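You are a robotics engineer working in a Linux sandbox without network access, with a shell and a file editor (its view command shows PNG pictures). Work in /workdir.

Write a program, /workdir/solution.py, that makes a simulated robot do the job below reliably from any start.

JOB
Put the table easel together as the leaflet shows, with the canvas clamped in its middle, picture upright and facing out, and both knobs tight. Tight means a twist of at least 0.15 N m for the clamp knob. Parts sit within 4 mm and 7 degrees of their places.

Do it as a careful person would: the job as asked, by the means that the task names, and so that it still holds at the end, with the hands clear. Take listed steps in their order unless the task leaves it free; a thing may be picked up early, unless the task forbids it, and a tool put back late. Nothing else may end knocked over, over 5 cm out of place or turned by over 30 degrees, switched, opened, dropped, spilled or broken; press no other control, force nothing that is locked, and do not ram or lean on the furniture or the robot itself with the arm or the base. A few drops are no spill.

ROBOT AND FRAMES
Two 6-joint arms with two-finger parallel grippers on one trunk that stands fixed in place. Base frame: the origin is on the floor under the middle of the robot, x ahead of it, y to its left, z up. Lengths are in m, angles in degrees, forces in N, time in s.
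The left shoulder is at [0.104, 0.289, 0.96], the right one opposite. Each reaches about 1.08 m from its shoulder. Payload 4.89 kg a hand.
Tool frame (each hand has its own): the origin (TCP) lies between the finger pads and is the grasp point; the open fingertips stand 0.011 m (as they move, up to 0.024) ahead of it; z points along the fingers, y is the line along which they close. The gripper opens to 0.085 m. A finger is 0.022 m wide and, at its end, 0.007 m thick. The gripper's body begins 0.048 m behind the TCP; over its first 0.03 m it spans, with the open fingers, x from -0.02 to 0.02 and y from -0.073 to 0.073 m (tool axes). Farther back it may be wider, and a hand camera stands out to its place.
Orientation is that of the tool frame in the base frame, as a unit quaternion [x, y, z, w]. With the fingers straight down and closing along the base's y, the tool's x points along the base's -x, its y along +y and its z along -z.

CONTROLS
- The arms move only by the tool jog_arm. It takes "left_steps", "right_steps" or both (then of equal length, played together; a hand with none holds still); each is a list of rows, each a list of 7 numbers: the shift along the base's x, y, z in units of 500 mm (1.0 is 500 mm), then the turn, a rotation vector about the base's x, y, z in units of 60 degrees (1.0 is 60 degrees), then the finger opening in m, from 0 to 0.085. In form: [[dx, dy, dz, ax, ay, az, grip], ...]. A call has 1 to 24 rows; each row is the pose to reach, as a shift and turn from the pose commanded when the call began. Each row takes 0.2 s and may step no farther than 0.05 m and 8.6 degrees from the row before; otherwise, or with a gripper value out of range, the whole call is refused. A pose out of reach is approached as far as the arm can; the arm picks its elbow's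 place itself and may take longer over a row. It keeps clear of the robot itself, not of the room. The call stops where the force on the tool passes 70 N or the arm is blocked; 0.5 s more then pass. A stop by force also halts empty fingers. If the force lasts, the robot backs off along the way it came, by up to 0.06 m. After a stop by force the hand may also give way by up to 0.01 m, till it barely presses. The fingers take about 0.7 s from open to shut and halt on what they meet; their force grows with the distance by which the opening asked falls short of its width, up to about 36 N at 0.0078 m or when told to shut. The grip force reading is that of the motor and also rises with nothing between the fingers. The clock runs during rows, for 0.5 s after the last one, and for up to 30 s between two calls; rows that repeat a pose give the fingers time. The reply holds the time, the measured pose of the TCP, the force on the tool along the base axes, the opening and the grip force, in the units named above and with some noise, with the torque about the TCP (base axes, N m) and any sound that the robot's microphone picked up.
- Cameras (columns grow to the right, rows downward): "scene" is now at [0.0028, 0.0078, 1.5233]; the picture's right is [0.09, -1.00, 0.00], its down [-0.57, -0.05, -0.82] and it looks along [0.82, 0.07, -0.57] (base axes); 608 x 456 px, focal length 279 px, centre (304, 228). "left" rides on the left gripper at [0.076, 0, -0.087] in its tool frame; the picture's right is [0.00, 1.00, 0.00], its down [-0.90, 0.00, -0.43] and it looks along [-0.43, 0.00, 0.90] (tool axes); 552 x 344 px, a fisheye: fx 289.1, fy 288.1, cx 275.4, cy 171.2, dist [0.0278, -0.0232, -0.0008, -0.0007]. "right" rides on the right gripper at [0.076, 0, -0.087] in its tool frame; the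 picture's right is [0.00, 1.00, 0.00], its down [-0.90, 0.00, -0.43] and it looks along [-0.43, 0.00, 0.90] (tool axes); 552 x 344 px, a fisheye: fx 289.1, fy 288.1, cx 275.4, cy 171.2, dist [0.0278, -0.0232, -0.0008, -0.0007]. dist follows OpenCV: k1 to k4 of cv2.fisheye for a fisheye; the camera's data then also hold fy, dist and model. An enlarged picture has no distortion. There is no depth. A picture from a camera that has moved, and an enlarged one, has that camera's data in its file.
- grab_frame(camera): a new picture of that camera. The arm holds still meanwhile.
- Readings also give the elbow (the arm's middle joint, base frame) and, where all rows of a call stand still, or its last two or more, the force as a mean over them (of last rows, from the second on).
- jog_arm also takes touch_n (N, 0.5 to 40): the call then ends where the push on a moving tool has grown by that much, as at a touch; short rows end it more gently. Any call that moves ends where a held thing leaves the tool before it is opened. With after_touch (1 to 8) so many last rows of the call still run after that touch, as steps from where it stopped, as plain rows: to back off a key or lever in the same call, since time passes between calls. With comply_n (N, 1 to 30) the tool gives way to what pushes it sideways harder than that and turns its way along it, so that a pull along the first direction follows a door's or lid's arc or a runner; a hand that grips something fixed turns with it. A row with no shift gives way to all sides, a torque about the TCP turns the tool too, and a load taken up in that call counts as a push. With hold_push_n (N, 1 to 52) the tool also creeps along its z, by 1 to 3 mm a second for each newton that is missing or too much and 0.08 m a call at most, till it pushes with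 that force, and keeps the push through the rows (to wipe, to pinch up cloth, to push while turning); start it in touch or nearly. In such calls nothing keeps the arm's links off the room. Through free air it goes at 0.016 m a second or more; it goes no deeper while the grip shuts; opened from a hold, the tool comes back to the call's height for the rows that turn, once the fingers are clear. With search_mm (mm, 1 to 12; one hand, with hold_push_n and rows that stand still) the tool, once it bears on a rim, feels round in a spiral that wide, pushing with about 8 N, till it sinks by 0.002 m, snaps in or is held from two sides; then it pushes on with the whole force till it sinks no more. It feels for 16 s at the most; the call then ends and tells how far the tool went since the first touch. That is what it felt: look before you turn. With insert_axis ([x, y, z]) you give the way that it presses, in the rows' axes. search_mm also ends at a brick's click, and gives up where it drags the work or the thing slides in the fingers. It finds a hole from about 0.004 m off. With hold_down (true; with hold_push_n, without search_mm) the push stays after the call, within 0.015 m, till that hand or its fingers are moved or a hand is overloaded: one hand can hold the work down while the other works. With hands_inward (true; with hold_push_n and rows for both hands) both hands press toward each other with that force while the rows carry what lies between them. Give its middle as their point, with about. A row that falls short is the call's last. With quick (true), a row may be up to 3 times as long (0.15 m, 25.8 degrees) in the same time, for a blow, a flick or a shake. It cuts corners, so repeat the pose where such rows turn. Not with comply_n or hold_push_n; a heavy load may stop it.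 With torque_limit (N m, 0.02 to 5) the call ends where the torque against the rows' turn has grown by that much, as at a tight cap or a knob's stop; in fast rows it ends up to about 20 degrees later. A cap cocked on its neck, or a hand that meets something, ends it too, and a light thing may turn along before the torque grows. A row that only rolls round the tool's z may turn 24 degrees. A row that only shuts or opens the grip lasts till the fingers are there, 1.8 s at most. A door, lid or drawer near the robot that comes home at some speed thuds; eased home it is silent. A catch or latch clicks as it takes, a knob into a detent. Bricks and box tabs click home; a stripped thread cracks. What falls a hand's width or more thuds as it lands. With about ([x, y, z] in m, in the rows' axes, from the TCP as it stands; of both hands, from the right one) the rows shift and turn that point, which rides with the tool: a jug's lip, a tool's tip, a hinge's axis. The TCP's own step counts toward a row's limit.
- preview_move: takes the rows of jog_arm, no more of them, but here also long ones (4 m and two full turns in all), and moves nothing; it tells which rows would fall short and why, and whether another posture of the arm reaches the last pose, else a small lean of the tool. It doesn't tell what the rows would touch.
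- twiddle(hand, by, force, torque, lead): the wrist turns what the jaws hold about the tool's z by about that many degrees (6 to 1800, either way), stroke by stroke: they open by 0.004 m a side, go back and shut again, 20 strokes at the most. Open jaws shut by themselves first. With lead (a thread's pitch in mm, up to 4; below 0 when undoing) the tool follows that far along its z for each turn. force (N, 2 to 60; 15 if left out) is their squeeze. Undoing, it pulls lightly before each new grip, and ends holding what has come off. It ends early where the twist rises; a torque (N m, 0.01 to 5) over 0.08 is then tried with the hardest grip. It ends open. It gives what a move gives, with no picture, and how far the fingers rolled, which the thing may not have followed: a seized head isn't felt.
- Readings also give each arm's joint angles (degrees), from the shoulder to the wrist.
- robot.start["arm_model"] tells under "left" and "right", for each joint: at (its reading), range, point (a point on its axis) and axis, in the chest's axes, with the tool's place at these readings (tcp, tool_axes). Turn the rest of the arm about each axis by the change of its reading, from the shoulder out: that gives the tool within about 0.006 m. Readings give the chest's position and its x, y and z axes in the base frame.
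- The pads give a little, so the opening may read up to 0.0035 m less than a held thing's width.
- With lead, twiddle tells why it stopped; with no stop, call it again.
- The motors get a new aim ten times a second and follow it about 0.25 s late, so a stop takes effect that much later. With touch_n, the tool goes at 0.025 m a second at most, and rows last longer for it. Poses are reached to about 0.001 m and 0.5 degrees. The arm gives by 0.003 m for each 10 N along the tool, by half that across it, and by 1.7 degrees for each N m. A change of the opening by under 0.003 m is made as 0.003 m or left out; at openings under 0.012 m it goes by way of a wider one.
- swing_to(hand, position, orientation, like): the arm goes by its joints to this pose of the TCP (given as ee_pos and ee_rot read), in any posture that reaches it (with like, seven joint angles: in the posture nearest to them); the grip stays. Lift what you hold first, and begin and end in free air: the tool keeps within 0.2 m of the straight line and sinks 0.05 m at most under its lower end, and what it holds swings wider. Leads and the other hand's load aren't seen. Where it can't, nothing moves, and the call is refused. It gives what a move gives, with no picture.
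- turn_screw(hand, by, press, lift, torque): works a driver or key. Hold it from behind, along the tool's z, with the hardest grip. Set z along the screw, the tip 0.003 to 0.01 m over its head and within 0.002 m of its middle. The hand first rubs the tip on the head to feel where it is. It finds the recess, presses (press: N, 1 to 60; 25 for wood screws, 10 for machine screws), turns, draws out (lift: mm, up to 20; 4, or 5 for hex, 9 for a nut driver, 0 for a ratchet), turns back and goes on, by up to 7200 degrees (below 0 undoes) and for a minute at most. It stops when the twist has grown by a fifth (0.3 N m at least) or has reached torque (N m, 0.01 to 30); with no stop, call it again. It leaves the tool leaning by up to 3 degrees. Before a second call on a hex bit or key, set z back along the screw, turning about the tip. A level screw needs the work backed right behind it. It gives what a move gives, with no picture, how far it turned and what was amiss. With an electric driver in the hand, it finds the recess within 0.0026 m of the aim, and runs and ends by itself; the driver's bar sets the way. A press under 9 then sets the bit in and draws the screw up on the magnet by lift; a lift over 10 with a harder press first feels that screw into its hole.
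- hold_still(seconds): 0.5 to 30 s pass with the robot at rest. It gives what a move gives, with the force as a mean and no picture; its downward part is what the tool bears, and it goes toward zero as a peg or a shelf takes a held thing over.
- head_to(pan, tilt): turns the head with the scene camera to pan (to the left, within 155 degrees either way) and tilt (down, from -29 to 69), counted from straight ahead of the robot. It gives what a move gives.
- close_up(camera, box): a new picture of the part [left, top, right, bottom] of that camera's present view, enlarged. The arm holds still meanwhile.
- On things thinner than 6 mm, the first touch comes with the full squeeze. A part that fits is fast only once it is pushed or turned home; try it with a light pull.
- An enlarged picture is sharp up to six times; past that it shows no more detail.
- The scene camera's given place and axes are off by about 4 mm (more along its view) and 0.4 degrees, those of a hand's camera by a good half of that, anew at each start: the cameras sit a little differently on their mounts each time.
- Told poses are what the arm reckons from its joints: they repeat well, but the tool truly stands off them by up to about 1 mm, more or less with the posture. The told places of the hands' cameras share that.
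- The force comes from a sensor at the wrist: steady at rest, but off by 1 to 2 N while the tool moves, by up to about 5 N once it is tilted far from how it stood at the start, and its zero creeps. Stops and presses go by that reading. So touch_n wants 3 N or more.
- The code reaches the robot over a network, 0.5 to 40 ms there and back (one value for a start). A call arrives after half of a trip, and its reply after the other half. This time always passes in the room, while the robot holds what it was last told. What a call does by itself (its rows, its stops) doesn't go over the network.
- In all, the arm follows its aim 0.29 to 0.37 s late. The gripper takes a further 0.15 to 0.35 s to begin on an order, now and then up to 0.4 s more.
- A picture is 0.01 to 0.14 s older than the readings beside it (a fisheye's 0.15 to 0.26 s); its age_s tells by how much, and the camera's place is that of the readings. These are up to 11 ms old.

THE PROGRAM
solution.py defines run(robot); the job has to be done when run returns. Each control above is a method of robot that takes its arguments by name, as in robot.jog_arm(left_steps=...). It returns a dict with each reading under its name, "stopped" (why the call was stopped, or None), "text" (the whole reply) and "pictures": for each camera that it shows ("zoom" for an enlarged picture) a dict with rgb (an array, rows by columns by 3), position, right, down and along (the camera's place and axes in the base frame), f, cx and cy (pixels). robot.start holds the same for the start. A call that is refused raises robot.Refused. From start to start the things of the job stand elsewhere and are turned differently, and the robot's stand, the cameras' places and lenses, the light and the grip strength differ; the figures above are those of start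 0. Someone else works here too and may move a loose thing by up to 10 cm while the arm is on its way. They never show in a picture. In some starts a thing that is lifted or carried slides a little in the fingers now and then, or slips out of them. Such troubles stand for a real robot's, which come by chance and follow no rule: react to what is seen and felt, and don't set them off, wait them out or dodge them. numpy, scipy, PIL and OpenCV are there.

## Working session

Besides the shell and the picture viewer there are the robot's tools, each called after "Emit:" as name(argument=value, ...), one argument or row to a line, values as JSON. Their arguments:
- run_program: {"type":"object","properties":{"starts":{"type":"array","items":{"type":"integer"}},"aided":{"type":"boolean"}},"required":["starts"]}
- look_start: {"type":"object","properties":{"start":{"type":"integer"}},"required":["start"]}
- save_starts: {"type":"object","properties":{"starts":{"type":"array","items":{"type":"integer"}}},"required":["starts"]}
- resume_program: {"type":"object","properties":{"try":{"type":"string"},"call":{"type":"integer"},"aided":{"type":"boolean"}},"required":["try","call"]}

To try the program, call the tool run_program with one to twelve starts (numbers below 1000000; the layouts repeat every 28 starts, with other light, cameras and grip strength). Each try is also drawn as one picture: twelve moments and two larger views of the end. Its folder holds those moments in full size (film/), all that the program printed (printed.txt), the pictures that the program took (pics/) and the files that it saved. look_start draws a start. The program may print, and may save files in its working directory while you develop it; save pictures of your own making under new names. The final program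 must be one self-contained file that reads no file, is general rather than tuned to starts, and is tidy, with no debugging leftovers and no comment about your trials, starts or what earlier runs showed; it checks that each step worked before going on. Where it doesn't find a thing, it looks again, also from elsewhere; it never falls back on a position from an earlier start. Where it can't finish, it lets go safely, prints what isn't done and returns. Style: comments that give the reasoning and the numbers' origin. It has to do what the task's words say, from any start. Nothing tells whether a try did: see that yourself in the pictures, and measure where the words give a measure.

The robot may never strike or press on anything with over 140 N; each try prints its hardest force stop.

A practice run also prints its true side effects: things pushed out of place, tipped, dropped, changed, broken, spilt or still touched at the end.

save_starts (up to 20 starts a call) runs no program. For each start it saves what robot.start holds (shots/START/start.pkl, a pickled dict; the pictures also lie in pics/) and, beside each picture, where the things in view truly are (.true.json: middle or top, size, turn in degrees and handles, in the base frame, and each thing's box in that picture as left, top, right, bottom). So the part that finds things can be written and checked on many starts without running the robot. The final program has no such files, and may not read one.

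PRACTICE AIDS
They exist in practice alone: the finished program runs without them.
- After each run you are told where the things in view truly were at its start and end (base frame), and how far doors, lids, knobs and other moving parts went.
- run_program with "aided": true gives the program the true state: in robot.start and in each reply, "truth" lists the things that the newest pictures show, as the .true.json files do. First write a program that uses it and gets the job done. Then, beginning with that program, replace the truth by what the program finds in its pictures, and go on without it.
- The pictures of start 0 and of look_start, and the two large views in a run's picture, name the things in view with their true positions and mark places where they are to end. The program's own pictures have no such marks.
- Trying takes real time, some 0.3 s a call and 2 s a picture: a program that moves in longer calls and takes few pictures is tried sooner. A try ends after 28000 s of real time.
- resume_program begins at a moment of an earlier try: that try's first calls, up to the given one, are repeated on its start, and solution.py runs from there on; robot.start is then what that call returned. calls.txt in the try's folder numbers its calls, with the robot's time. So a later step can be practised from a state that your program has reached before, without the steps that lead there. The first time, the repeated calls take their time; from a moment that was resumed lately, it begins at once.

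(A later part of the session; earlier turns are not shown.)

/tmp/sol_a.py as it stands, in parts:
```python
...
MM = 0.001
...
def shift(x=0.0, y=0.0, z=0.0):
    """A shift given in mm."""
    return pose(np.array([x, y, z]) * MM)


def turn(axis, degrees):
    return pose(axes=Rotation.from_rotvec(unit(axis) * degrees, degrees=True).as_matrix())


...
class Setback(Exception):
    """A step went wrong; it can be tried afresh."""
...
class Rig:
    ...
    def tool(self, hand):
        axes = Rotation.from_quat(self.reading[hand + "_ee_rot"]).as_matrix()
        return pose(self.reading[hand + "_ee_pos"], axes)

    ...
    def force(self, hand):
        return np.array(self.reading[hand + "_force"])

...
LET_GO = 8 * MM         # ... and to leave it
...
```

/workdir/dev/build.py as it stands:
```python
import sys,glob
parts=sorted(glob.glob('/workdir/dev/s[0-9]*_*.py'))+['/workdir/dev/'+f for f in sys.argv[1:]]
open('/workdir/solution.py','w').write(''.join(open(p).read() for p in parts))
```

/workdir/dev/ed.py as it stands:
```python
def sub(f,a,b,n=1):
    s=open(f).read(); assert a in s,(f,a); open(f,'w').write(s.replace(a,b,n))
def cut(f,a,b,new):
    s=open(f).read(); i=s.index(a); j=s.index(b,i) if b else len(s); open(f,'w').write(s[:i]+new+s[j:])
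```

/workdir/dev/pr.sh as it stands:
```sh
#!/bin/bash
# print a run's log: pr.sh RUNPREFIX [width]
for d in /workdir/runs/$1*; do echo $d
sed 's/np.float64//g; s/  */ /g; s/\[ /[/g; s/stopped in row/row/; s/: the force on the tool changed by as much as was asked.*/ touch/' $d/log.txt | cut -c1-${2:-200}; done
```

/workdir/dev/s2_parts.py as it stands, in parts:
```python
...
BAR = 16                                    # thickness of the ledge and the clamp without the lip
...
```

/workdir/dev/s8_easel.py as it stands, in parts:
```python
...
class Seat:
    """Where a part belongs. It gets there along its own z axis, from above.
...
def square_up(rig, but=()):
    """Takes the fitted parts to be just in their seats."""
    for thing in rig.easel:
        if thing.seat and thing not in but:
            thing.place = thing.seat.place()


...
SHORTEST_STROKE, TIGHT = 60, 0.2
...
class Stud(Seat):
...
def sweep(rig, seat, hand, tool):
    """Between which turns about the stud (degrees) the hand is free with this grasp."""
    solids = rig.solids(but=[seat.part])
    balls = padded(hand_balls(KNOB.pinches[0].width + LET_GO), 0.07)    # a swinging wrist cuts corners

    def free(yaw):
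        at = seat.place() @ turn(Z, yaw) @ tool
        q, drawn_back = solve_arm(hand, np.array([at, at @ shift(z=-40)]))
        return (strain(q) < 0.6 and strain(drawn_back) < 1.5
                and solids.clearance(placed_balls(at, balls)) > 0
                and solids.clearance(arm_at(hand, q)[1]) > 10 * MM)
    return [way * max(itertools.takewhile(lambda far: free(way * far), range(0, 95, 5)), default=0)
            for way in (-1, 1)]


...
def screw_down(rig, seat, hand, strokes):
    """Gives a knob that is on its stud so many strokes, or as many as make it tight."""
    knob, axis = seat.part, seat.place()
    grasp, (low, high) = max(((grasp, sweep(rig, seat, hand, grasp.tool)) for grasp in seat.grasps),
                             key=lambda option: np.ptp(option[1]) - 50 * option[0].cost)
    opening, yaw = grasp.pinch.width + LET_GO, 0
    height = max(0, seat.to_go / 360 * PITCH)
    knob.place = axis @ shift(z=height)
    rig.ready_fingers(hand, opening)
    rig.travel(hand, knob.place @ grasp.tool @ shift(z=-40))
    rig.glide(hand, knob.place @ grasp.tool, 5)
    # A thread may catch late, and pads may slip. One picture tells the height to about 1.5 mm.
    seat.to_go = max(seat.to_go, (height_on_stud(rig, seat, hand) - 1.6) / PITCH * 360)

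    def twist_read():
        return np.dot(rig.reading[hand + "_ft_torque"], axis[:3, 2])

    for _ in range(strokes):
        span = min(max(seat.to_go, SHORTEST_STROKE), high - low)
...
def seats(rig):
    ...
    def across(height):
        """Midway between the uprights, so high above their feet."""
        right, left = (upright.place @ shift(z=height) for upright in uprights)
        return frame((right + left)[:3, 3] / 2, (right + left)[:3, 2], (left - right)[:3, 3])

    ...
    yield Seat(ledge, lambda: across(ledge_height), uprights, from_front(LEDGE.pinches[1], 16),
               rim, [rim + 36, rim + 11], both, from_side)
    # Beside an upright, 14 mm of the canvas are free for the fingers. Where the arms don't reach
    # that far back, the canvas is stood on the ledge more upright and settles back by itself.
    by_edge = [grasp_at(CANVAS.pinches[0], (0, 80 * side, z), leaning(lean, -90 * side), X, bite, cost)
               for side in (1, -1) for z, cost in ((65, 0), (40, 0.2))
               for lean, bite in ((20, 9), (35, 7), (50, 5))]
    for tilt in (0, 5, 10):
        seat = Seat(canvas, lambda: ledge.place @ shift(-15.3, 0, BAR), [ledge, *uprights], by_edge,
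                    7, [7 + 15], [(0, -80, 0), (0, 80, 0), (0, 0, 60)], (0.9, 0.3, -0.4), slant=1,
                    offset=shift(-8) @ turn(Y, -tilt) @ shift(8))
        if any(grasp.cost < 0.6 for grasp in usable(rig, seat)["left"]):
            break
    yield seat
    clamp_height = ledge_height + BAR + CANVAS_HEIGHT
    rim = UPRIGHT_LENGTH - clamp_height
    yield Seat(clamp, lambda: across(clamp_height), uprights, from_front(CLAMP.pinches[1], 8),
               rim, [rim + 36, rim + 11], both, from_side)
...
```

```bash
cd /workdir/dev; cat > /tmp/e.py <<'EOF'
from ed import *
f='s8_easel.py'
sub(f,"""        seat = Seat(canvas, lambda: ledge.place @ shift(-15.3, 0, BAR), [ledge, *uprights], by_edge,
                    7, [7 + 15],""","""        seat = Seat(canvas, lambda: across(ledge_height + BAR) @ shift(-15.3), [ledge, *uprights], by_edge,
                    7, [7 + 15],""")
sub(f,"""        at = seat.place() @ turn(Z, yaw) @ tool
""","""        at = seat.place() @ shift(z=2.5) @ turn(Z, yaw) @ tool      # no corner is cut downward
""")
sub(f,"""    def twist_read():
        return np.dot(rig.reading[hand + "_ft_torque"], axis[:3, 2])
""","""    def twist_read():
        lever = (rig.tool(hand) - axis)[:3, 3]
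        return (rig.reading[hand + "_ft_torque"] + np.cross(lever, rig.force(hand))) @ axis[:3, 2]
""")
EOF
PYTHONPATH=. python3 /tmp/e.py; cat s3_arm.py | sed -n 55,98p; cat s2_parts.py | sed -n 1,175p
```

```text
    link = leaning(q2 + q3 - q4 + np.pi / 2)
    elbow = arm_root(hand) + UPPER_ARM * leaning(q2)
    forearm_end = elbow + FOREARM * leaning(q2 + q3)
    corner = forearm_end + WRIST_OUT * inward
    wrist = corner + WRIST_ON * link
    z = np.sin(q5) * leaning(q2 + q3 - q4 + np.pi) + np.cos(q5) * inward
    x = -np.cos(q6) * link + side * np.sin(q6) * np.cross(z, link)
    capsules = [(arm_root(hand) + 0.138 * inward, elbow + 0.138 * inward, 0.068, 6),
                (elbow, forearm_end, 0.052, 10),
                (forearm_end, forearm_end, 0.069, 1),
                (forearm_end - 0.02 * inward, corner, 0.047, 5),
                (corner - 0.025 * link, wrist, 0.047, 4),
                (wrist - 0.025 * z, wrist + 0.08 * z, 0.045, 4)]
    balls = np.vstack([np.linspace([*a, radius], [*b, radius], n) for a, b, radius, n in capsules])
    return pose(wrist + WRIST_TO_TCP * z, np.column_stack([x, np.cross(z, x), z])), balls


def fingertip(opening):
    """How far the fingertips stand ahead of the TCP: they swing on links 57 mm long."""
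    return 0.011 + 0.055 * (np.sqrt(1 - (opening / 0.1143 - 0.0876) ** 2) - 0.755)


@functools.lru_cache(maxsize=None)
def hand_balls(opening):
    """Balls that fill the gripper and its camera at this opening, in the tool's frame."""
    tip, half, share = fingertip(opening) / MM, opening / 2 / MM, opening / WIDE_OPEN
    finger = [(x, half + 3.5, tip - z, 3.5) for x in (-7.5, 0, 7.5) for z in (3.5, 11, 18, 26, 34)]
    finger += [(x, half + y, tip - 1.2, 1.2) for x in (-9.8, 9.8) for y in (1.2, 5.8)]
    finger += [(x, half + 8.5, tip - z, 5.5) for x in (-3, 3) for z in (12, 21, 30)]
    for x in (-1, 1):
        finger += list(np.linspace((7 * x, half + 15 + 8 * share, tip - 48, 9),
                                   (8 * x, 60 + 5 * share, -72 - 18 * share, 10), 5))
        finger += list(np.linspace((11 * x, half + 8, tip - 45, 7), (13 * x, 14, -78, 7), 4))
    body = [(0, 0, -69, 20), (0, 24, -88, 22), (0, -24, -88, 22), (0, 0, -132, 41), (0, 0, -155, 41),
            (82, 0, -105, 20), (55, 0, -119, 10), (-44, 8, -103, 18), (-44, -8, -103, 18)]
    return np.vstack([finger, np.array(finger) * (1, -1, 1, 1), body]) * MM




def padded(balls, share):
    """The hand's balls with room to spare, the more the farther they are from the TCP."""
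    return np.column_stack([balls[:, :3], balls[:, 3] + share * np.linalg.norm(balls[:, :3], axis=1)])
# ---------------------------------------------------------------------------
# The kit and its table. All sizes are in mm, measured by triangulation in
# enlarged pictures. Each part is drawn as it sits in the easel: x to the back,
# y to the left, z up along the uprights.
# ---------------------------------------------------------------------------

BOARD_HEIGHT = 0.742                        # the parts board's top over the floor, m
TABLE = -12                                 # the table's top, from the board's top
SPAN = 55                                   # from the easel's middle to each upright
BLOCK = shift(51.6, 0, 65.3) @ turn(Y, 10)  # top of the base's leaning block, between its sockets
CUP_RECESS = shift(-22.2, 0, 21)            # middle of the recess's rim in the base
SOCKET_DEPTH, RECESS_DEPTH = 40, 9
UPRIGHT_LENGTH, STUD_END, PEG_HOLE = 274.2, 300, 78
PEG_HEAD, PEG_PIN = 18, 22
BAR = 16                                    # thickness of the ledge and the clamp without the lip
CANVAS_HEIGHT, RAIL_THICKNESS, KNOB_HEIGHT, CUP_HEIGHT = 130, 12, 16, 42
ALONG_HOLE = turn(Y, -90)                   # turns a z axis to point out of an upright's front


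class Pinch:
    """Two opposite faces that the pads can take.

    at: their middle, with y from one face to the other; size: their extent along at's x and z.
    """

    def __init__(self, width, at, size):
        self.width, self.at, self.size = width * MM, at, np.array(size) * MM
        xs, zs = (np.arange(1 - extent / 2, extent / 2, 2) for extent in size)
        self.face = np.array(list(itertools.product(xs, (0,), zs))) * MM    # points midway between them


def box_pinch(axis, xs, ys, zs):
    span = np.array([xs, ys, zs], float)
    at = shift(*span.mean(1)) @ (turn(Z, 90), np.eye(4), turn(X, 90))[axis]
    size = np.abs(at[:3, :3].T @ np.ptp(span, axis=1))
    return Pinch(size[1], at, size[[0, 2]])


def round_pinches(radius, zs, by_ends):
    """A cylinder is taken across any diameter, on a strip 4 mm wide, or by its two ends."""
    middle, length = shift(z=np.mean(zs)), zs[1] - zs[0]
    pinches = [Pinch(2 * radius, middle @ turn(Z, a), (4, length)) for a in range(0, 180, 15)]
    if by_ends:
        pinches.append(Pinch(by_ends, shift(z=zs[1] - by_ends / 2) @ turn(X, 90), (radius, radius)))
    return pinches


class Kind:
    """A sort of part: its shape, where it can be taken, and the turns that leave it the same."""

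    def __init__(self, name, shape, pinches=(), turns=(0,)):
        self.name, self.shape, self.pinches = name, shape, pinches
        self.twins = [turn(Z, a) for a in turns]
        self.round = len(turns) > 2
        self.corners = shape.corners()
        self.middle = (self.corners.min(0) + self.corners.max(0)) / 2
        self.size = np.ptp(self.corners, axis=0)
        self.solids = Solids([(shape, np.eye(4))])

    def balls(self):
        return self.shape.balls()


def bar_with_lip(name, half_length, plain, lipped, lip):
    """The ledge and the clamp: a bar with two slots and a lip along its front.

    plain, lipped and lip are the heights of its two faces and of the lip's edge.
    """
    front, inner, back, ys = -32.5, -25.7, 16.1, (-half_length, half_length)
    shape = Shape().box((front, back), ys, (0, BAR), edges=False)
    shape.box((front, inner), ys, sorted((plain, lip)), edges=False)
    profile = [(front, plain), (back, plain), (back, lipped), (inner, lipped), (inner, lip),
               (front, lip)]
    for (x, z), (next_x, next_z) in zip(profile, profile[1:] + profile[:1]):
        shape.line((x, ys[0], z), (x, ys[1], z))
        for y in ys:
            shape.line((x, y, z), (next_x, y, next_z))
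    for y, z in itertools.product((-SPAN, SPAN), (0, BAR)):
        shape.rect((-7.9, 7.9), (y - 11.9, y + 11.9), z)
    return Kind(name, shape, [box_pinch(0, (front, back), ys, (0, BAR)),
                              box_pinch(2, (front, inner), ys, sorted((plain, lip))),
                              box_pinch(2, (inner + 3, back), ys, (0, BAR))])


def kinds():
    any_turn = range(0, 360, 15)

    board = Shape().box((-160, 160), (-410, 410), (TABLE, 0))
    board.box((-135, -105), (-75, 75), (0, 28))                     # holder of the pegs
    board.box((9.3, 24.7), (-320, -220), (0, 7))                    # batten for the clamp
    for xs in ((88.5, 100.2), (119.8, 131.5)):                      # rack of the canvas
        board.box(xs, (-330, -230), (0, 22))
    for x in (-75, 75):                                             # battens under the uprights
        board.box((x - 6, x + 6), (125, 225), (0, 8))
    for xs in ((-63.5, -54), (126.5, 136)):                         # cleats round the base
        board.box(xs, (-20, 20), (0, 8))
    for ys in ((-106.7, -97.2), (97.2, 106.7)):
        board.box((16, 56), ys, (0, 8))

    base = Shape().box((-52.1, 124.7), (-94.9, 94.9), (1, 21))
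    base.box((-18, 18), (-84.9, 84.9), (-50, 0), BLOCK).ring(20.5, 0, CUP_RECESS)
    for y in (-SPAN, SPAN):
        base.rect((-7.15, 7.15), (y - 11.2, y + 11.2), 0, BLOCK)

    wood = (-7, 7), (-11, 11), (0, UPRIGHT_LENGTH)
    upright = Shape().outline(*wood).cylinder(2.8, (UPRIGHT_LENGTH, STUD_END - 1), rims=())
    upright.ring(1.85, STUD_END)
    # The peg's hole is chamfered; the solid is thinner there so as not to hide the inner rim.
    for half, zs in ((7, (0, PEG_HOLE - 6)), (6, (PEG_HOLE - 6, PEG_HOLE + 6)),
                     (7, (PEG_HOLE + 6, UPRIGHT_LENGTH))):
        upright.box((-half, half), wood[1], zs, edges=False)
    for side, (radius, depth) in itertools.product((-1, 1), ((4.5, 7), (3.7, 6.2))):
        upright.ring(radius, side * depth, shift(z=PEG_HOLE) @ ALONG_HOLE)

    peg = Shape().cylinder(7, (0, PEG_HEAD)).cylinder(3.5, (0.8 - PEG_PIN, 0), rims=())
    peg.ring(2.9, -PEG_PIN)                                         # the pin's tip is chamfered

    bar = (-11, 11), (-75, 75), (0, RAIL_THICKNESS)
    rail = Shape().box(*bar)
    for y, z in itertools.product((-SPAN, SPAN), (0, RAIL_THICKNESS)):
        rail.ring(3.75, z, shift(y=y))

    sheet = (-8, 8), (-80, 80), (0, CANVAS_HEIGHT)
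    knob = Shape().cylinder(13.75, (5, KNOB_HEIGHT)).cylinder(8, (0, 5))     # twelve-sided in truth
    knob.ring(3.2, KNOB_HEIGHT).ring(3.2, 0)
    return (Kind("board", board), Kind("base", base),
            Kind("upright", upright, [box_pinch(axis, *wood) for axis in (1, 0)], (0, 180)),
            Kind("peg", peg, round_pinches(7, (0, PEG_HEAD), None)
                 + round_pinches(3.5, (1 - PEG_PIN, 0), None), any_turn),
            bar_with_lip("ledge", 100, 0, BAR, 23),
            Kind("canvas", Shape().box(*sheet), [box_pinch(0, *sheet)]),
            bar_with_lip("clamp", 78, BAR, 0, -7),
            Kind("top rail", rail, [box_pinch(axis, *bar) for axis in (0, 2)], (0, 180)),
            Kind("knob", knob, round_pinches(13.75, (5, KNOB_HEIGHT), KNOB_HEIGHT), any_turn),
            Kind("cup", Shape().cylinder(20, (0, CUP_HEIGHT)).ring(18.7, CUP_HEIGHT),
                 round_pinches(20, (0, CUP_HEIGHT), CUP_HEIGHT), any_turn))


BOARD, BASE, UPRIGHT, PEG, LEDGE, CANVAS, CLAMP, RAIL, KNOB, CUP = kinds()

# Where the board's holders present the parts, from the middle of its top. These
# are first guesses: each part is looked at before it is taken.
PRESENTED = [(BASE, shift()),
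             (UPRIGHT, shift(-150, 145, 15) @ turn(Y, 90)),
             (UPRIGHT, shift(-150, 205, 15) @ turn(Y, 90)),
             (PEG, shift(-120, -50, 28)), (PEG, shift(-120, 50, 28)),
             (LEDGE, shift(-30, 284.3) @ turn(Z, 90)),
             (CANVAS, shift(110, -280)),
             (RAIL, shift(-30, 365) @ turn(Z, 90))]

# Where loose parts may lie, and how high they reach while it isn't known where.
AREA = (-186, 330), (-520, 450)
UNKNOWN = Shape().box(*AREA, (0, 45), edges=False)


def surroundings():
    """What else stands about the board and is to be kept clear of."""
    shape = Shape()
    box = functools.partial(shape.box, edges=False)
    box((-187, 385), (-1300, 450), (-80, TABLE))                    # table
    box((380, 600), (-1300, 1300), (-80, 1200))                     # wall
    box((-900, 385), (480, 1300), (-80, 60))                        # side table, laden
    for ys in ((5, 440), (-1260, -820)):                            # leaning leaflets
        box((0, 15), ys, (0, 310), shift(166, 0, TABLE) @ turn(Y, 27))
    box((-162, 162), (-1300, -433), (TABLE, 1))                     # the other kit's board
    box((-42, -18), (-500, -472), (0, 46))                          # ... and its parts
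    box((48, 92), (-510, -442), (0, 72))
    box((-135, 95), (-1300, -534), (0, 102))
    return Kind("room", shape)


ROOM = surroundings()
```

```bash
cd /workdir/dev; ./pr.sh 030_start0 170 | grep -n -A70 "usable clamp knob" | head -150
```

```text
(no output)
```

```bash
cd /workdir/dev; ./pr.sh 030_start0 170 | grep -A75 "usable knob" | head -130
```

```text
[959s c433] == usable knob {'left': [0.08, 0.2, 0.35], 'right': []} 0.0s
[959s c433] pick ('left', 0.028, '[14.87 -0. 21.41] r[-147.45 0. 103.24]', array([0., 0., 1.]), 'skew', 0, 'passes', 0) 0.0s
[976s c438] see_lying True [-148.86 -304.67 0.33] r[-0.27 -0.33 161.04]
[982s c441] take True left 0.0272 35.6 [0.02 0. 0.04] r[-0. -0.13 0. ]
[994s c446] carry [0.48 -0.63 20.24] r[0.04 -0.05 0.06] F[-0.55 -2.2 -0.4 ] T[0.08 -0.05 0.31]
[999s c450] see_held 0.96 [(0.94, 125.0), (0.98, 182.0), (0.0, 0.0)] grasp [-14.86 0.4 20.84] r[-0.49 109.83 -0.68]
[999s c450] joint [-1.88 -0.3 21.68] r[0.68 -0.44 0.18] F[-1.05 -1.9 -0.39] T[0.07 -0.07 0.26] ['[-0.08 -54.97 -40.74] r[0.07 0.43 -0.12]']
[1003s c451] carry [0.24 0.93 19.75] r[0.09 -0.03 -0.02] F[-0.97 -2.2 -0.27] T[0.07 -0.04 0.3 ]
[1008s c452] sweep [0, 0]
[1010s c453] carry [-0.34 0.01 16.58] r[-0.4 0.07 -0.14] F[-0.72 -2.5 -0.53] T[0.09 -0.09 0.34]
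[1013s c454] slide [-0.33 -0.3 7.86] r[-0.16 -0.03 -0.08] F[-0.95 -2.1 -1.49] T[0.16 0.06 0.37]
[1013s c455] STOP jog_arm row 6 (left hand) touch
[1015s c455] slide [-0.53 -0.16 7.82] r[-0.24 -0.03 -0.16] F[-0.66 -2.1 0.8 ] T[0.15 -0.02 0.33]
[1019s c458] sweep [0, 0]
[1019s c458] sweep [0, 0]
[1019s c458] sweep [0, 0]
[1025s c462] on stud 8.29
[1054s c485] STOP jog_arm row 18 (left hand) touch
[1064s c489] STOP jog_arm row 20 (left hand) touch
[1070s c490] pressed pegs
[1070s c490] sweep [0, 0]
[1070s c490] sweep [0, 0]
[1070s c490] sweep [0, 0]
[1079s c496] on stud 8.36
[1122s c531] STOP jog_arm row 19 (left hand) touch
[1132s c535] STOP jog_arm row 19 (left hand) touch
[1138s c536] pressed pegs
[1138s c536] sweep [0, 0]
[1138s c536] sweep [0, 0]
[1138s c536] sweep [0, 0]
[1147s c542] on stud 8.51
[1190s c577] STOP jog_arm row 20 (left hand) touch
[1200s c581] STOP jog_arm row 20 (left hand) touch
[1207s c582] pressed pegs
[1207s c582] sweep [0, 0]
[1207s c582] sweep [0, 0]
[1207s c582] sweep [0, 0]
[1216s c588] on stud 8.52
[1259s c623] STOP jog_arm row 21 (left hand) touch
[1269s c627] STOP jog_arm row 21 (left hand) touch
[1275s c628] pressed pegs
[1275s c628] sweep [0, 0]
[1275s c628] sweep [0, 0]
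[1275s c628] sweep [0, 0]
[1285s c634] on stud 8.53
[1328s c669] STOP jog_arm row 21 (left hand) touch
[1338s c673] STOP jog_arm row 20 (left hand) touch
[1345s c674] pressed pegs
[1345s c674] sweep [0, 0]
[1345s c674] sweep [0, 0]
[1345s c674] sweep [0, 0]
[1354s c680] on stud 8.55
[1397s c715] STOP jog_arm row 20 (left hand) touch
[1407s c719] STOP jog_arm row 21 (left hand) touch
[1413s c720] pressed pegs
[1413s c720] sweep [0, 0]
[1413s c720] sweep [0, 0]
[1413s c720] sweep [0, 0]
[1423s c726] on stud 8.52
[1466s c761] STOP jog_arm row 22 (left hand) touch
[1476s c765] STOP jog_arm row 21 (left hand) touch
[1483s c766] pressed pegs
[1483s c769] seat [-3.8 0.09 -2.29] r[0.2 -0.36 -0.16] False
[1483s c769] Setback: a knob didn't get tight on the rail.
[1506s c778] best_fit knob 2 1 2 0.89 [99.16 -55.81 313.58] r[-0.11 10.54 -0.08]
[1506s c778] confirm knob True
[1506s c778] sweep [-35, 40]
[1506s c778] sweep [0, 0]
[1506s c778] sweep [0, 0]
[1517s c784] on stud 8.08
[1525s c788] stroke -75 0.06 [0.5 -0.1 0.2]
[1533s c792] stroke -75 0.03 [0.6 -0.2 0. ]
[1541s c796] stroke -75 0.03 [0.9 -0.2 0.3]
[1549s c800] stroke -75 0.05 [0.3 -0. -0.5]
[1561s c808] STOP jog_arm row 22 (left hand) touch
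[1571s c812] STOP jog_arm row 22 (left hand) touch
--
[1972s c1011] == usable knob {'left': [0.08, 0.2, 0.35], 'right': []} 0.0s
[1972s c1011] pick None 3.4s
[1972s c1011] any_hold right 0.028 0.043 [177.42 -272.44 17.78] r[166.11 -29.73 45.48] [0. 0. 1.] skew 4 16.4s
[2007s c1018] see_lying True [181.29 -273.3 4.16] r[37.34 176.05 0.31]
[2014s c1021] take True right 0.0281 36.2 [-0.21 0. 0.18] r[-0. -0.11 0. ]
[2016s c1022] pick ('right', 0.028, '[0. 0. -11.33] r[0. 0. 105.]', array([0., 0., 1.]), 'skew', 0, 'passes', 1) 2.4s
[2036s c1028] STOP jog_arm row 15 (right hand) touch
[2042s c1030] set_down [-128.86 -355.42 16.11] r[121.52 -132.77 -0.24]
[2051s c1036] best_fit knob 2 1 2 0.86 [-127.86 -355.45 16.62] r[121.49 -132.72 0.15]
[2051s c1036] confirm knob True
[2051s c1036] pick ('right', 0.028, '[0. 0. -11.33] r[0. 0. 30.]', array([0., 0., 1.]), 'skew', 0, 'passes', 1) 1.0s
[2058s c1039] see_lying True [-128.31 -355.14 16.96] r[-121.5 132.78 0.26]
[2065s c1042] take True right 0.0272 35.8 [0.11 0. -0.03] r[0. 0.18 0. ]
[2084s c1050] see_held 0.85 [(0.97, 45.0), (0.82, 212.0)] grasp [-1.3 -1.1 -13.2] r[-0.24 -0.19 29.99]
[2093s c1053] take True left 0.0272 35.9 [-0.69 0. 0.31] r[-0. -0.17 -0. ]
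[2096s c1055] handed to left [-22.26 -239.08 98.85] r[-81.5 -76.76 -21.13]
[2116s c1063] carry [0.09 -0.47 19.5 ] r[0.03 -0.09 0.14] F[-0.36 -2.11 -0.47] T[-0. -0.03 0.31]
[2122s c1067] see_held 0.96 [(0.98, 112.0), (0.95, 208.0), (0.0, 0.0)] grasp [-14.94 0.16 18.12] r[-0.18 97.88 -0.2 ]
[2122s c1067] joint [-2.5 -0.32 20.28] r[0.27 -0.55 0.09] F[-0.27 -2.41 -0.35] T[-0.01 -0.01 0.34] ['[0.05 54.95 -40.06] r[-0. 0.42 0.05]']
[2125s c1068] carry [-0.09 -0.04 19.84] r[0.26 0.27 -0.24] F[-0.44 -2.01 -0.08] T[-0. 0.01 0.29]
[2130s c1069] sweep [-55, 35]
[2132s c1070] carry [-0.37 0.25 16.23] r[0.26 -0.23 0.25] F[-0.7 -2.32 0.28] T[-0.03 0.05 0.34]
[2135s c1071] slide [0.26 0.11 8.32] r[0.26 -0.23 0.25] F[-0.8 -2.33 -0.24] T[-0.02 -0.01 0.34]
[2135s c1072] STOP jog_arm row 7 (left hand) touch
[2137s c1072] slide [-0.67 -0.33 6.82] r[0.18 -0.23 0.33] F[-0.31 -2.2 0.96] T[-0.01 0. 0.31]
[2141s c1074] stroke -55 0.05 [-0.6 -0. -0. ]
[2143s c1075] sweep [-55, 35]
[2143s c1075] sweep [-85, 60]
[2143s c1075] sweep [-85, 70]
[2155s c1082] on stud 6.88
[2165s c1086] stroke -155 0.03 [-0.9 0.2 2.9]
[2177s c1090] stroke -155 0.04 [-0.8 -0.3 2.3]
[2189s c1094] stroke -155 0.03 [-0.5 0.5 1.4]
[2201s c1098] stroke -155 0.03 [-0. -0.3 2.3]
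[2226s c1109] STOP jog_arm row 20 (left hand) touch
[2236s c1113] STOP jog_arm row 20 (left hand) touch
[2243s c1114] pressed pegs
[2243s c1114] sweep [-55, 35]
[2243s c1114] sweep [-85, 60]
[2243s c1114] sweep [-85, 70]
[2256s c1122] on stud 5.21
[2266s c1126] stroke -155 -0.02 [0.6 0.7 0.2]
[2278s c1130] stroke -155 -0.01 [0.9 0.4 2.4]
[2290s c1134] stroke -155 0.04 [-0.1 -0. -0.3]
[2302s c1138] stroke -155 0.02 [0.3 0.6 2.2]
[2314s c1142] stroke -155 0.03 [0.3 0.2 0.6]
[2326s c1146] stroke -155 0.03 [-0.1 0.2 -0.2]
[2338s c1150] stroke -155 0.02 [0.7 0.5 1.3]
[2366s c1161] STOP jog_arm row 19 (left hand) touch
[2376s c1165] STOP jog_arm row 18 (left hand) touch
[2382s c1166] pressed pegs
[2382s c1166] sweep [-55, 35]
[2382s c1166] sweep [-85, 60]
```

```bash
cd /workdir/dev; cat > /tmp/e.py <<'EOF'
from ed import *
f='s8_easel.py'
sub(f,'''    """Between which turns about the stud (degrees) the hand is free with this grasp."""
    solids''','''    """Between which turns about the stud (degrees) the hand is free with this grasp."""
    square_up(rig, but=seat.mates[:1])      # the rail lies on that upright
    solids''')
sub(f,"""seat.place() @ shift(z=2.5) @ turn""","""seat.place() @ shift(z=2) @ turn""")
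sub(f,"""    opening, yaw = grasp.pinch.width + LET_GO, 0
""","""    if high - low < SHORTEST_STROKE / 2:
        raise Setback("there is no room to turn a knob")
    opening, yaw = grasp.pinch.width + LET_GO, 0
""")
sub('s3_arm.py',"""body]) * MM




def padded""","""body]) * MM


def padded""")
EOF
PYTHONPATH=. python3 /tmp/e.py; cat s6x_find.py; cat s6_survey.py
```

```text
# ---------------------------------------------------------------------------
# Finding a part that may lie anywhere on the table, on any side. Knobs and cup
# mirror their surroundings, so this too goes by edges and not by colour.
# ---------------------------------------------------------------------------

SIDES = Rotation.random(150, random_state=0).apply(Z)       # directions to see a part from
CELL = 3 * MM


@functools.lru_cache(maxsize=None)
def outlines(kind):
    """For each of the SIDES, 40 visible edge points, spread over the part, and their tangents."""
    size, result = kind.size, []
    for eye in kind.middle + 0.5 * SIDES:
        points, tangents = kind.shape.edges(eye)
        shown = kind.shape.entry(eye, points) == 1
        points, tangents = points[shown], tangents[shown]
        features = np.hstack([points / np.sqrt(size * size.max()), 0.2 * np.abs(tangents)])
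        apart, chosen = np.full(len(points), np.inf), [0]
        while len(chosen) < 40:
            apart = np.minimum(apart, ((features - features[chosen[-1]]) ** 2).sum(1))
            chosen.append(apart.argmax())
        result.append((points[chosen], tangents[chosen]))
    return np.array(result, np.float32)


class Clues:
    """The edges in a view that no known thing accounts for."""

    def __init__(self, view, world):
        self.view, eye = view, view.place[:3, 3]
        dx, dy = (cv2.Sobel(view.tones, cv2.CV_32F, *order, scale=0.25) for order in ((1, 0), (0, 1)))
        xx, yy, xy = (dx * dx).sum(2), (dy * dy).sum(2), (dx * dy).sum(2)
        across, change = 0.5 * np.arctan2(2 * xy, xx - yy), np.sqrt(xx + yy)
        # Less its own surroundings, the change no longer shows the soft edges of shadows.
        sharp = np.clip(100 * (change - cv2.blur(change, (7, 7))) / (view.grain + 0.04), 0, 3e4)
        edges = cv2.Canny(np.int16(sharp * np.cos(across)), np.int16(sharp * np.sin(across)),
                          60, 150, L2gradient=True)
        for thing in world:
            points = thing.edges(eye)[0]
            for pixel in view.project(points[view.shows(points, world)])[0]:
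                cv2.circle(edges, np.int32(pixel + 0.5), 2, 0, -1)
        self.edges = edges
        # For eight directions of edge: how many pixels it is to the nearest one.
        self.distance = np.array([
            cv2.distanceTransform(np.uint8((edges == 0) | (np.abs(np.cos(across - along)) > 0.42)),
                                  cv2.DIST_L2, 3) for along in np.arange(8) * np.pi / 8])
        # How deep the view is clear, for every fourth pixel.
        pixels = np.mgrid[:view.size[1]:4, :view.size[0]:4][::-1].transpose(1, 2, 0) + 2
        rays = np.dstack([(pixels - view.centre) / view.focal, np.ones(pixels.shape[:2])])
        rays = rays.reshape(-1, 3) @ view.place[:3, :3].T
        depth = 2 * np.min([thing.entry(eye, eye + 2 * rays) for thing in world], axis=0)
        depth[balls_hide(view.robot_balls, eye, eye + rays * depth[:, None])] = 0
        self.depth = depth.reshape(pixels.shape[:2])

    def pixels(self, local):
        """Columns and rows of points in the camera's frame, and whether they are in sight."""
        depth = np.maximum(local[..., 2], 0.01)
        columns, rows = (np.int32(local[..., k] / depth * self.view.focal + self.view.centre[k] + 0.5)
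                         for k in (0, 1))
        inside = (columns > 0) & (rows > 0) & (columns < self.view.size[0]) & (rows < self.view.size[1])
        columns, rows = columns * inside, rows * inside
        return columns, rows, inside & (depth < self.depth[rows // 4, columns // 4] + 0.008)

    def busyness(self, spots, radius):
        """How many edges there are round these spots, from 0 to 1; NaN where they are hidden."""
        local = apply(inv(self.view.place), spots)
        columns, rows, shown = self.pixels(local)
        if not shown.any():
            return np.full(len(spots), np.nan)
        width = 1 + int(2 * radius * self.view.focal / np.median(local[shown, 2]))
        density = cv2.blur(np.float32(self.edges > 0), (width, width)) * width / 3
        return np.where(shown, np.minimum(density[rows, columns], 1), np.nan)

    def match(self, kind, places, blur):
        """For each place: how many of the outline's points meet an edge, and how many show."""
        into = np.float32(inv(self.view.place) @ places)
        toward = -((into[:, :3, 3] + into[:, :3, :3] @ kind.middle)[:, None] @ into[:, :3, :3])[:, 0]
        turned = outlines(kind)[(toward @ SIDES.T).argmax(1)] @ into[:, None, :3, :3].swapaxes(2, 3)
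        local, run = turned[:, 0] + into[:, None, :3, 3], turned[:, 1]
        columns, rows, shown = self.pixels(local)
        run = run[..., :2] * local[..., 2:] - local[..., :2] * run[..., 2:]
        direction = np.int32(np.arctan2(run[..., 1], run[..., 0]) * 8 / np.pi + 8.5) % 8
        miss = self.distance[direction, rows, columns] * local[..., 2] / self.view.focal
        return (shown / (1 + (miss / blur) ** 2)).sum(1), shown.sum(1)


class Ground:
    """The heights of the table and of what is known to lie on it, in the board's frame."""

    def __init__(self, board, world):
        xs, ys = (np.arange(low * MM, high * MM, CELL) for low, high in AREA)
        self.board, self.corner = board, np.array([xs[0], ys[0]])
        self.spots = np.array(list(itertools.product(xs, ys, (0,))))
        tops, bottoms = (apply(board, self.spots + z * Z) for z in (0.07, -0.03))
        share = np.ones(len(tops))
        for thing in world:
            low, high = thing.corners().min(0) - CELL, thing.corners().max(0) + CELL
            over = ((tops > low) & (tops < high))[:, :2].all(1)
            share[over] = np.minimum(share[over], thing.entry(tops[over], bottoms[over]))
        heights = np.float32(0.07 - 0.1 * np.maximum(share, 0)).reshape(len(xs), len(ys))
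        self.heights = cv2.erode(heights, np.ones((2, 2), np.uint8))
        self.spots[:, 2] = self.heights.ravel()

    def lay(self, kind, spots, spins):
        """The places of parts that are so turned and let down with their middles over the spots."""
        axes = spins.as_matrix()
        points = kind.shape.points[::1 + len(kind.shape.points) // 80] - kind.middle
        points = np.float32(points) @ np.float32(axes).swapaxes(1, 2)
        cells = np.int32((points[..., :2] + (spots - self.corner)[:, None]) / CELL + 1)
        cells = np.clip(cells, 0, np.array(self.heights.shape) - 1)
        heights = (self.heights[cells[..., 0], cells[..., 1]] - points[..., 2]).max(1)
        places = np.tile(np.eye(4), (len(spots), 1, 1))
        places[:, :3, :3] = axes
        places[:, :3, 3] = np.column_stack([spots, heights]) - axes @ kind.middle
        return self.board @ places


def lying_spins(kind, count):
    """Ways for a part to lie: on a broad side sooner than on a narrow one, and mostly level."""
    sides = Rotation.from_euler("xy", [(0, 90), (90, 0), (0, 0), (0, -90), (-90, 0), (180, 0)], True)
    odds = np.tile(kind.size ** -2.0, 2)
    tilts = RANDOM.normal(size=(count, 3)) * RANDOM.choice((0, 0.1, 0.35), (count, 1))
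    return (Rotation.from_rotvec(RANDOM.uniform(0, 2 * np.pi, (count, 1)) * Z)
            * Rotation.from_rotvec(tilts) * sides[RANDOM.choice(6, count, p=odds / odds.sum())])


def likely_places(kind, clues, ground):
    """Scatters the part where there are edges to account for, and improves the best throws."""
    size = kind.size
    spots = apply(ground.board, ground.spots + size.min() / 2 * Z)
    busy = np.array([clue.busyness(spots, 0.65 * np.median(size)) for clue in clues])
    odds = (np.nansum(busy, axis=0) / (np.isfinite(busy).sum(0) + 0.3)) ** 4 + 1e-9
    count = 8000 if kind.round else 32000
    spots = ground.spots[RANDOM.choice(len(spots), count, p=odds / odds.sum()), :2]
    spins = lying_spins(kind, count)

    def scores(spots, spins, blur):
        result = []
        for first in range(0, len(spots), 4000):
            places = ground.lay(kind, spots[first:first + 4000], spins[first:first + 4000])
            met, shown = np.sum([clue.match(kind, places, blur) for clue in clues], axis=0)
            # Nothing lies higher than on a holder, whatever the canvas's picture may look like.
            aloft = places[:, 2, :3] @ kind.middle + places[:, 2, 3] - size.max() / 2 > BOARD_HEIGHT + 0.03
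            result.append((met - 0.2 * shown) / np.sqrt(shown + 40) - 9 * aloft)
        return np.concatenate(result)

    best = np.argsort(-scores(spots, spins, 4 * MM))
    for blur, kept in zip(np.geomspace(4 * MM, 0.8 * MM, 12), np.geomspace(300, 30, 12).astype(int)):
        tries = 3000 // kept
        parents = np.repeat(best[:kept], tries)
        steps = RANDOM.normal(size=(len(parents), 5)) * RANDOM.uniform(0, 2 * blur, (len(parents), 1))
        steps[::tries] = 0
        spots = spots[parents] + steps[:, :2]
        spins = spins[parents] * Rotation.from_rotvec(
            steps[:, 2:] * 2 / np.sqrt(size @ size - size ** 2))
        family = scores(spots, spins, blur).reshape(kept, tries)
        best = (family.argmax(1) + np.arange(kept) * tries)[np.argsort(-family.max(1))]
    return ground.lay(kind, spots[best], spins[best])


def flips(kind):
    """No turn, and the half turns that leave a part's outline much the same but change the part."""
    axes = (X,) if len(kind.twins) > 1 else (X, Y, Z)
    return [np.eye(4), *(pose(kind.middle) @ turn(axis, 180) @ pose(-kind.middle) for axis in axes)]


def best_fit(views, part, world, places, mm):
    """Fits the part from each of these places and keeps the best. Returns its support."""
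    reach, results = np.linalg.norm(part.kind.size) / 2, []
    for place in places:
        part.place = place
        fit(views, [part], world, [Doubt([part], mm, min(8, np.degrees(mm * MM / reach)))])
        share, count = support(views, [part], world)
        # A third of any edge points meet something by chance; only the rest are evidence.
        results.append(((share - 0.35) * count, share * count / (count + 10), part.place))
    _, share, part.place = max(results, key=lambda result: result[0])
    return share


def spot_in(rig, kind, views):
    """Where the views show a part of this kind that isn't known yet, or None."""
    part, world = Thing(kind), rig.seen()
    clues = [Clues(view, world) for view in views]
    places = []
    for place in likely_places(kind, clues, Ground(rig.board.place, world)):
        if all(np.abs(apply(place, kind.middle) - apply(other, kind.middle)).max() > 6 * MM
               or angle(place[:3, 2], other[:3, 2]) > 20 for other in places):
            places.append(place)
    share = best_fit(views, part, [*world, part], places[:3], 2)
    met, shown = np.sum([clue.match(kind, part.place[None], MM) for clue in clues], axis=0)[:, 0]
    return part.place if share > 0.4 and met > 0.3 * shown + 3 else None


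def look_round(rig, spot, reach, bearing=0):
    """Pictures of a spot from two sides, by the hand that is nearer to it."""
    hand = "left" if apply(inv(rig.board.place), spot)[1] > -0.1 else "right"
    rig.park(OTHER[hand])
    views = []
    for side in (1, -1):
        with contextlib.suppress(Short):
            direction = apply(turn(Z, bearing), (0.3, 0.55 * side, -1))
            views.append(rig.look_over(hand, spot, reach, direction))
    return views


def rests(rig, part):
    """Whether the part bears on something and is sunk in nothing, as far as a fit can tell."""
    others = Solids([(thing.kind.shape, thing.place) for thing in rig.seen() if thing is not part])
    points = apply(part.place, part.kind.shape.points)
    return abs(others.clearance(np.column_stack([points, np.zeros(len(points))]))) < 5 * MM


def confirm(rig, part, guess, expected):
    """Sets the part's place if close views bear the guess out, and tells whether they do.

    A part that wasn't expected there may also lie on another side, and must rest on something.
    """
    kind, results = part.kind, []
    views = look_round(rig, apply(guess, kind.middle), kind.size.max() / 2 / MM + 20)
    part.place = guess
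    # True fits have a support of 0.7 to 0.9; print and stray edges reach 0.65 at the most.
    for mm in (2, 5, 8):
        share = best_fit(views, part, rig.seen(), [guess], mm)
        if not expected or gap(part.place, guess)[1] > 20:
            share = best_fit(views, part, rig.seen(), [part.place @ flip for flip in flips(kind)], 2)
        if share > 0.6 and (expected or rests(rig, part)):
            results.append((share, part.place))
            if share > 0.75:
                break
    if not results:
        part.place = None
        return False
    part.place = part.rested = max(results, key=lambda result: result[0])[1]
    return True


def tour(rig, start):
    """Pictures of one patch of the table after another, the nearest to start first."""
    stops = apply(rig.board.place, list(itertools.product((-0.06, 0.16), (-0.36, -0.12, 0.1, 0.32), (0,))))
    start = np.r_[start[:2], stops[0, 2]]
    for bearing in (0, 70):
        for stop in [start, *sorted(stops, key=lambda stop: np.linalg.norm(stop - start))]:
            yield look_round(rig, stop, 150, bearing) + [rig.snap("scene", cube(stop, (150, 150, 25)))]


def locate(rig, part, guess=None, views=()):
    """Finds a part: at the guess or in the given views, else on a tour of the table."""
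    part.place, rig.searching = None, True
    try:
        if guess is not None and confirm(rig, part, guess, True):
            return
        # Without a guess the tour begins behind the canvas, where the least has been seen.
        start = apply(rig.board.place, (0.16, -0.26, 0)) if guess is None else apply(guess, part.kind.middle)
        for views in itertools.chain([views] if views else [], tour(rig, start)):
            guess = spot_in(rig, part.kind, views)
            if guess is not None and confirm(rig, part, guess, False):
                return
        raise Setback(f"the {part.kind.name} wasn't found")
    finally:
        rig.searching = False

# ---------------------------------------------------------------------------
# Finding the board and calibrating the cameras on it
# ---------------------------------------------------------------------------

def plan_view(view, centre, half_size, height, cell):
    """The picture laid on a level plane: colours on a grid of cells, rows along x."""
    xs, ys = (np.arange(-half, half, cell) + middle for half, middle in zip(half_size, centre))
    grid = np.stack([*np.meshgrid(xs, ys, indexing="ij"), np.full((len(xs), len(ys)), height)], -1)
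    pixels, _ = view.project(grid)
    inside = ((pixels > 0) & (pixels < view.size - 1)).all(-1)
    return grid, view.sample(view.rgb, pixels), inside


def guess_board(view):
    """The board's pose, roughly, from the pattern of beech-coloured parts on it."""
    cell = 4 * MM
    grid, colours, inside = plan_view(view, (0.85, 0.2), (0.5, 0.8), BOARD_HEIGHT + 0.018, cell)
    warmth = np.where(inside, np.log((colours[..., 0] + 8) / (colours[..., 2] + 8)), 0)
    spots = np.mgrid[-0.2:0.2:cell, -0.45:0.45:cell].transpose(1, 2, 0)
    wood = Solids([(BOARD.shape, shift())] + [(kind.shape, at) for kind, at in PRESENTED
                                              if kind is not CANVAS])
    flat = np.column_stack([spots.reshape(-1, 2), np.tile((0.01, 0), (spots[..., 0].size, 1))])
    pattern = (wood.distances(flat) < 0).reshape(spots.shape[:2]).astype(np.float32)
    matches = []
    for yaw in np.arange(-30, 30.1, 2):
        spin = cv2.getRotationMatrix2D((pattern.shape[1] / 2, pattern.shape[0] / 2), yaw, 1)
        scores = cv2.matchTemplate(warmth.astype(np.float32),
                                   cv2.warpAffine(pattern, spin, pattern.shape[::-1]),
                                   cv2.TM_CCOEFF_NORMED)
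        row, column = np.unravel_index(scores.argmax(), scores.shape)
        matches.append((scores.max(), yaw, *(grid[row, column, :2] - spots[0, 0])))
    _, yaw, x, y = max(matches)
    return pose((x, y, BOARD_HEIGHT)) @ turn(Z, yaw)


def find_board(rig):
    """Sets the board and the parts in its holders, as the head camera sees them."""
    parts = [Thing(kind) for kind, _ in PRESENTED]
    fixed = [rig.board, *parts]
    table = np.array(list(itertools.product((0.6, 1.1), (-0.3, 0.65), (BOARD_HEIGHT,))))
    for pan, tilt in ((10, 42), (-10, 35), (30, 50)):
        rig.reading = rig.robot.head_to(pan=pan, tilt=tilt)
        rig.reading = rig.robot.hold_still(seconds=0.5)
        rig.head = camera_pose(rig.robot.grab_frame(camera="scene")["pictures"]["scene"])
        view = rig.snap("scene", table)
        rig.board.place = guess_board(view)
        for part, (_, at) in zip(parts, PRESENTED):
            part.place = rig.board.place @ at
        fit([view], fixed, fixed, [Doubt(fixed, (8, 8, 4), (0.3, 0.3, 1.5), rig.board.place)])
        if support([view], parts[:1], fixed)[0] > 0.4:
            rig.things, rig.easel = parts, parts[:1]
            return
    raise Setback("the parts board wasn't found")


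def calibrate(rig):
    """Finds how each camera really sits, and with that the true places of board and parts.

    A camera's offset turns with the hand while the board stays, so views from
    several sides and rolls tell the two apart. Returns the views of the board's free half.
    """
    board = rig.board
    # Spot (mm on the board), direction of view, the picture's right, and reach of the picture.
    shots = {"left": [((-30, 290, 10), (0.5, 0, -1), Y, 95), ((-20, 130, 20), (0.4, -0.8, -1), X, 95),
                      ((0, 0, 30), (1, -0.3, -0.7), -Z, 95), ((0, 30, 30), (0.5, -0.3, -1), Y, 95)],
             "right": [((0, -20, 30), (0.7, 1, -1), -X, 95), ((-10, -20, 30), (1, 0.4, -0.7), Y, 95),
                       ((-40, -280, 0), (0.1, 0, -1), -Y, 160), ((50, -260, 30), (1, 0, -0.8), Z, 120),
                       ((190, -270, 0), (0.1, 0.6, -1), None, 140)]}
    views = []
    for hand, wanted in shots.items():
        views += [rig.look_over(hand, apply(board.place, np.array(spot) * MM), reach, direction, roll)
                  for spot, direction, roll, reach in wanted]
        rig.park(hand)
    views += [rig.snap("scene", cube(apply(board.place, (0.03, y, 0)), (220, 170, 20)))
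              for y in (0.28, 0, -0.28)]
    settle_cameras(rig, views)
    return views[6:9] + views[-1:]


def settle_cameras(rig, views):
    """Fits each view alone, then shares its offset out between the board and its camera."""
    fixed = rig.seen()
    alone = {}
    for view in views:
        start = view.place
        for mm in (6, 12):
            view.place, doubt = start, Doubt([view], mm, 0.4)
            fit([view], fixed, fixed, [doubt])
            if support([view], fixed, fixed)[0] > 0.6:
                doubt.narrow(0.5, 0.04)
                alone[view] = doubt
                break
    by_camera = {camera: [view for view in alone if view.camera == camera] for camera in rig.lenses}
    if min(map(len, by_camera.values())) < 2:
        raise Setback("the pictures don't agree with the board")
    mounts = {camera: Doubt(own, *((5, 0.5) if camera == "scene" else (3, 0.3)))
              for camera, own in by_camera.items()}
    doubts = [Doubt(fixed, (8, 8, 6), (0.3, 0.3, 0.7), rig.board.place), *mounts.values(),
              *alone.values()]
    for _ in range(2):
        refine(list(alone), fixed, fixed, doubts)
    for camera, doubt in mounts.items():
        rig.correction[camera] = rig.correction[camera] @ doubt.motion()
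```

```bash
cd /workdir/dev; python3 build.py dbg.py t3.py t5.py; python3 -c "import ast;ast.parse(open('/workdir/solution.py').read())"; df -h /workdir | tail -1
```

```text
/dev/vda        252G  4.9G   77G   6% /
```

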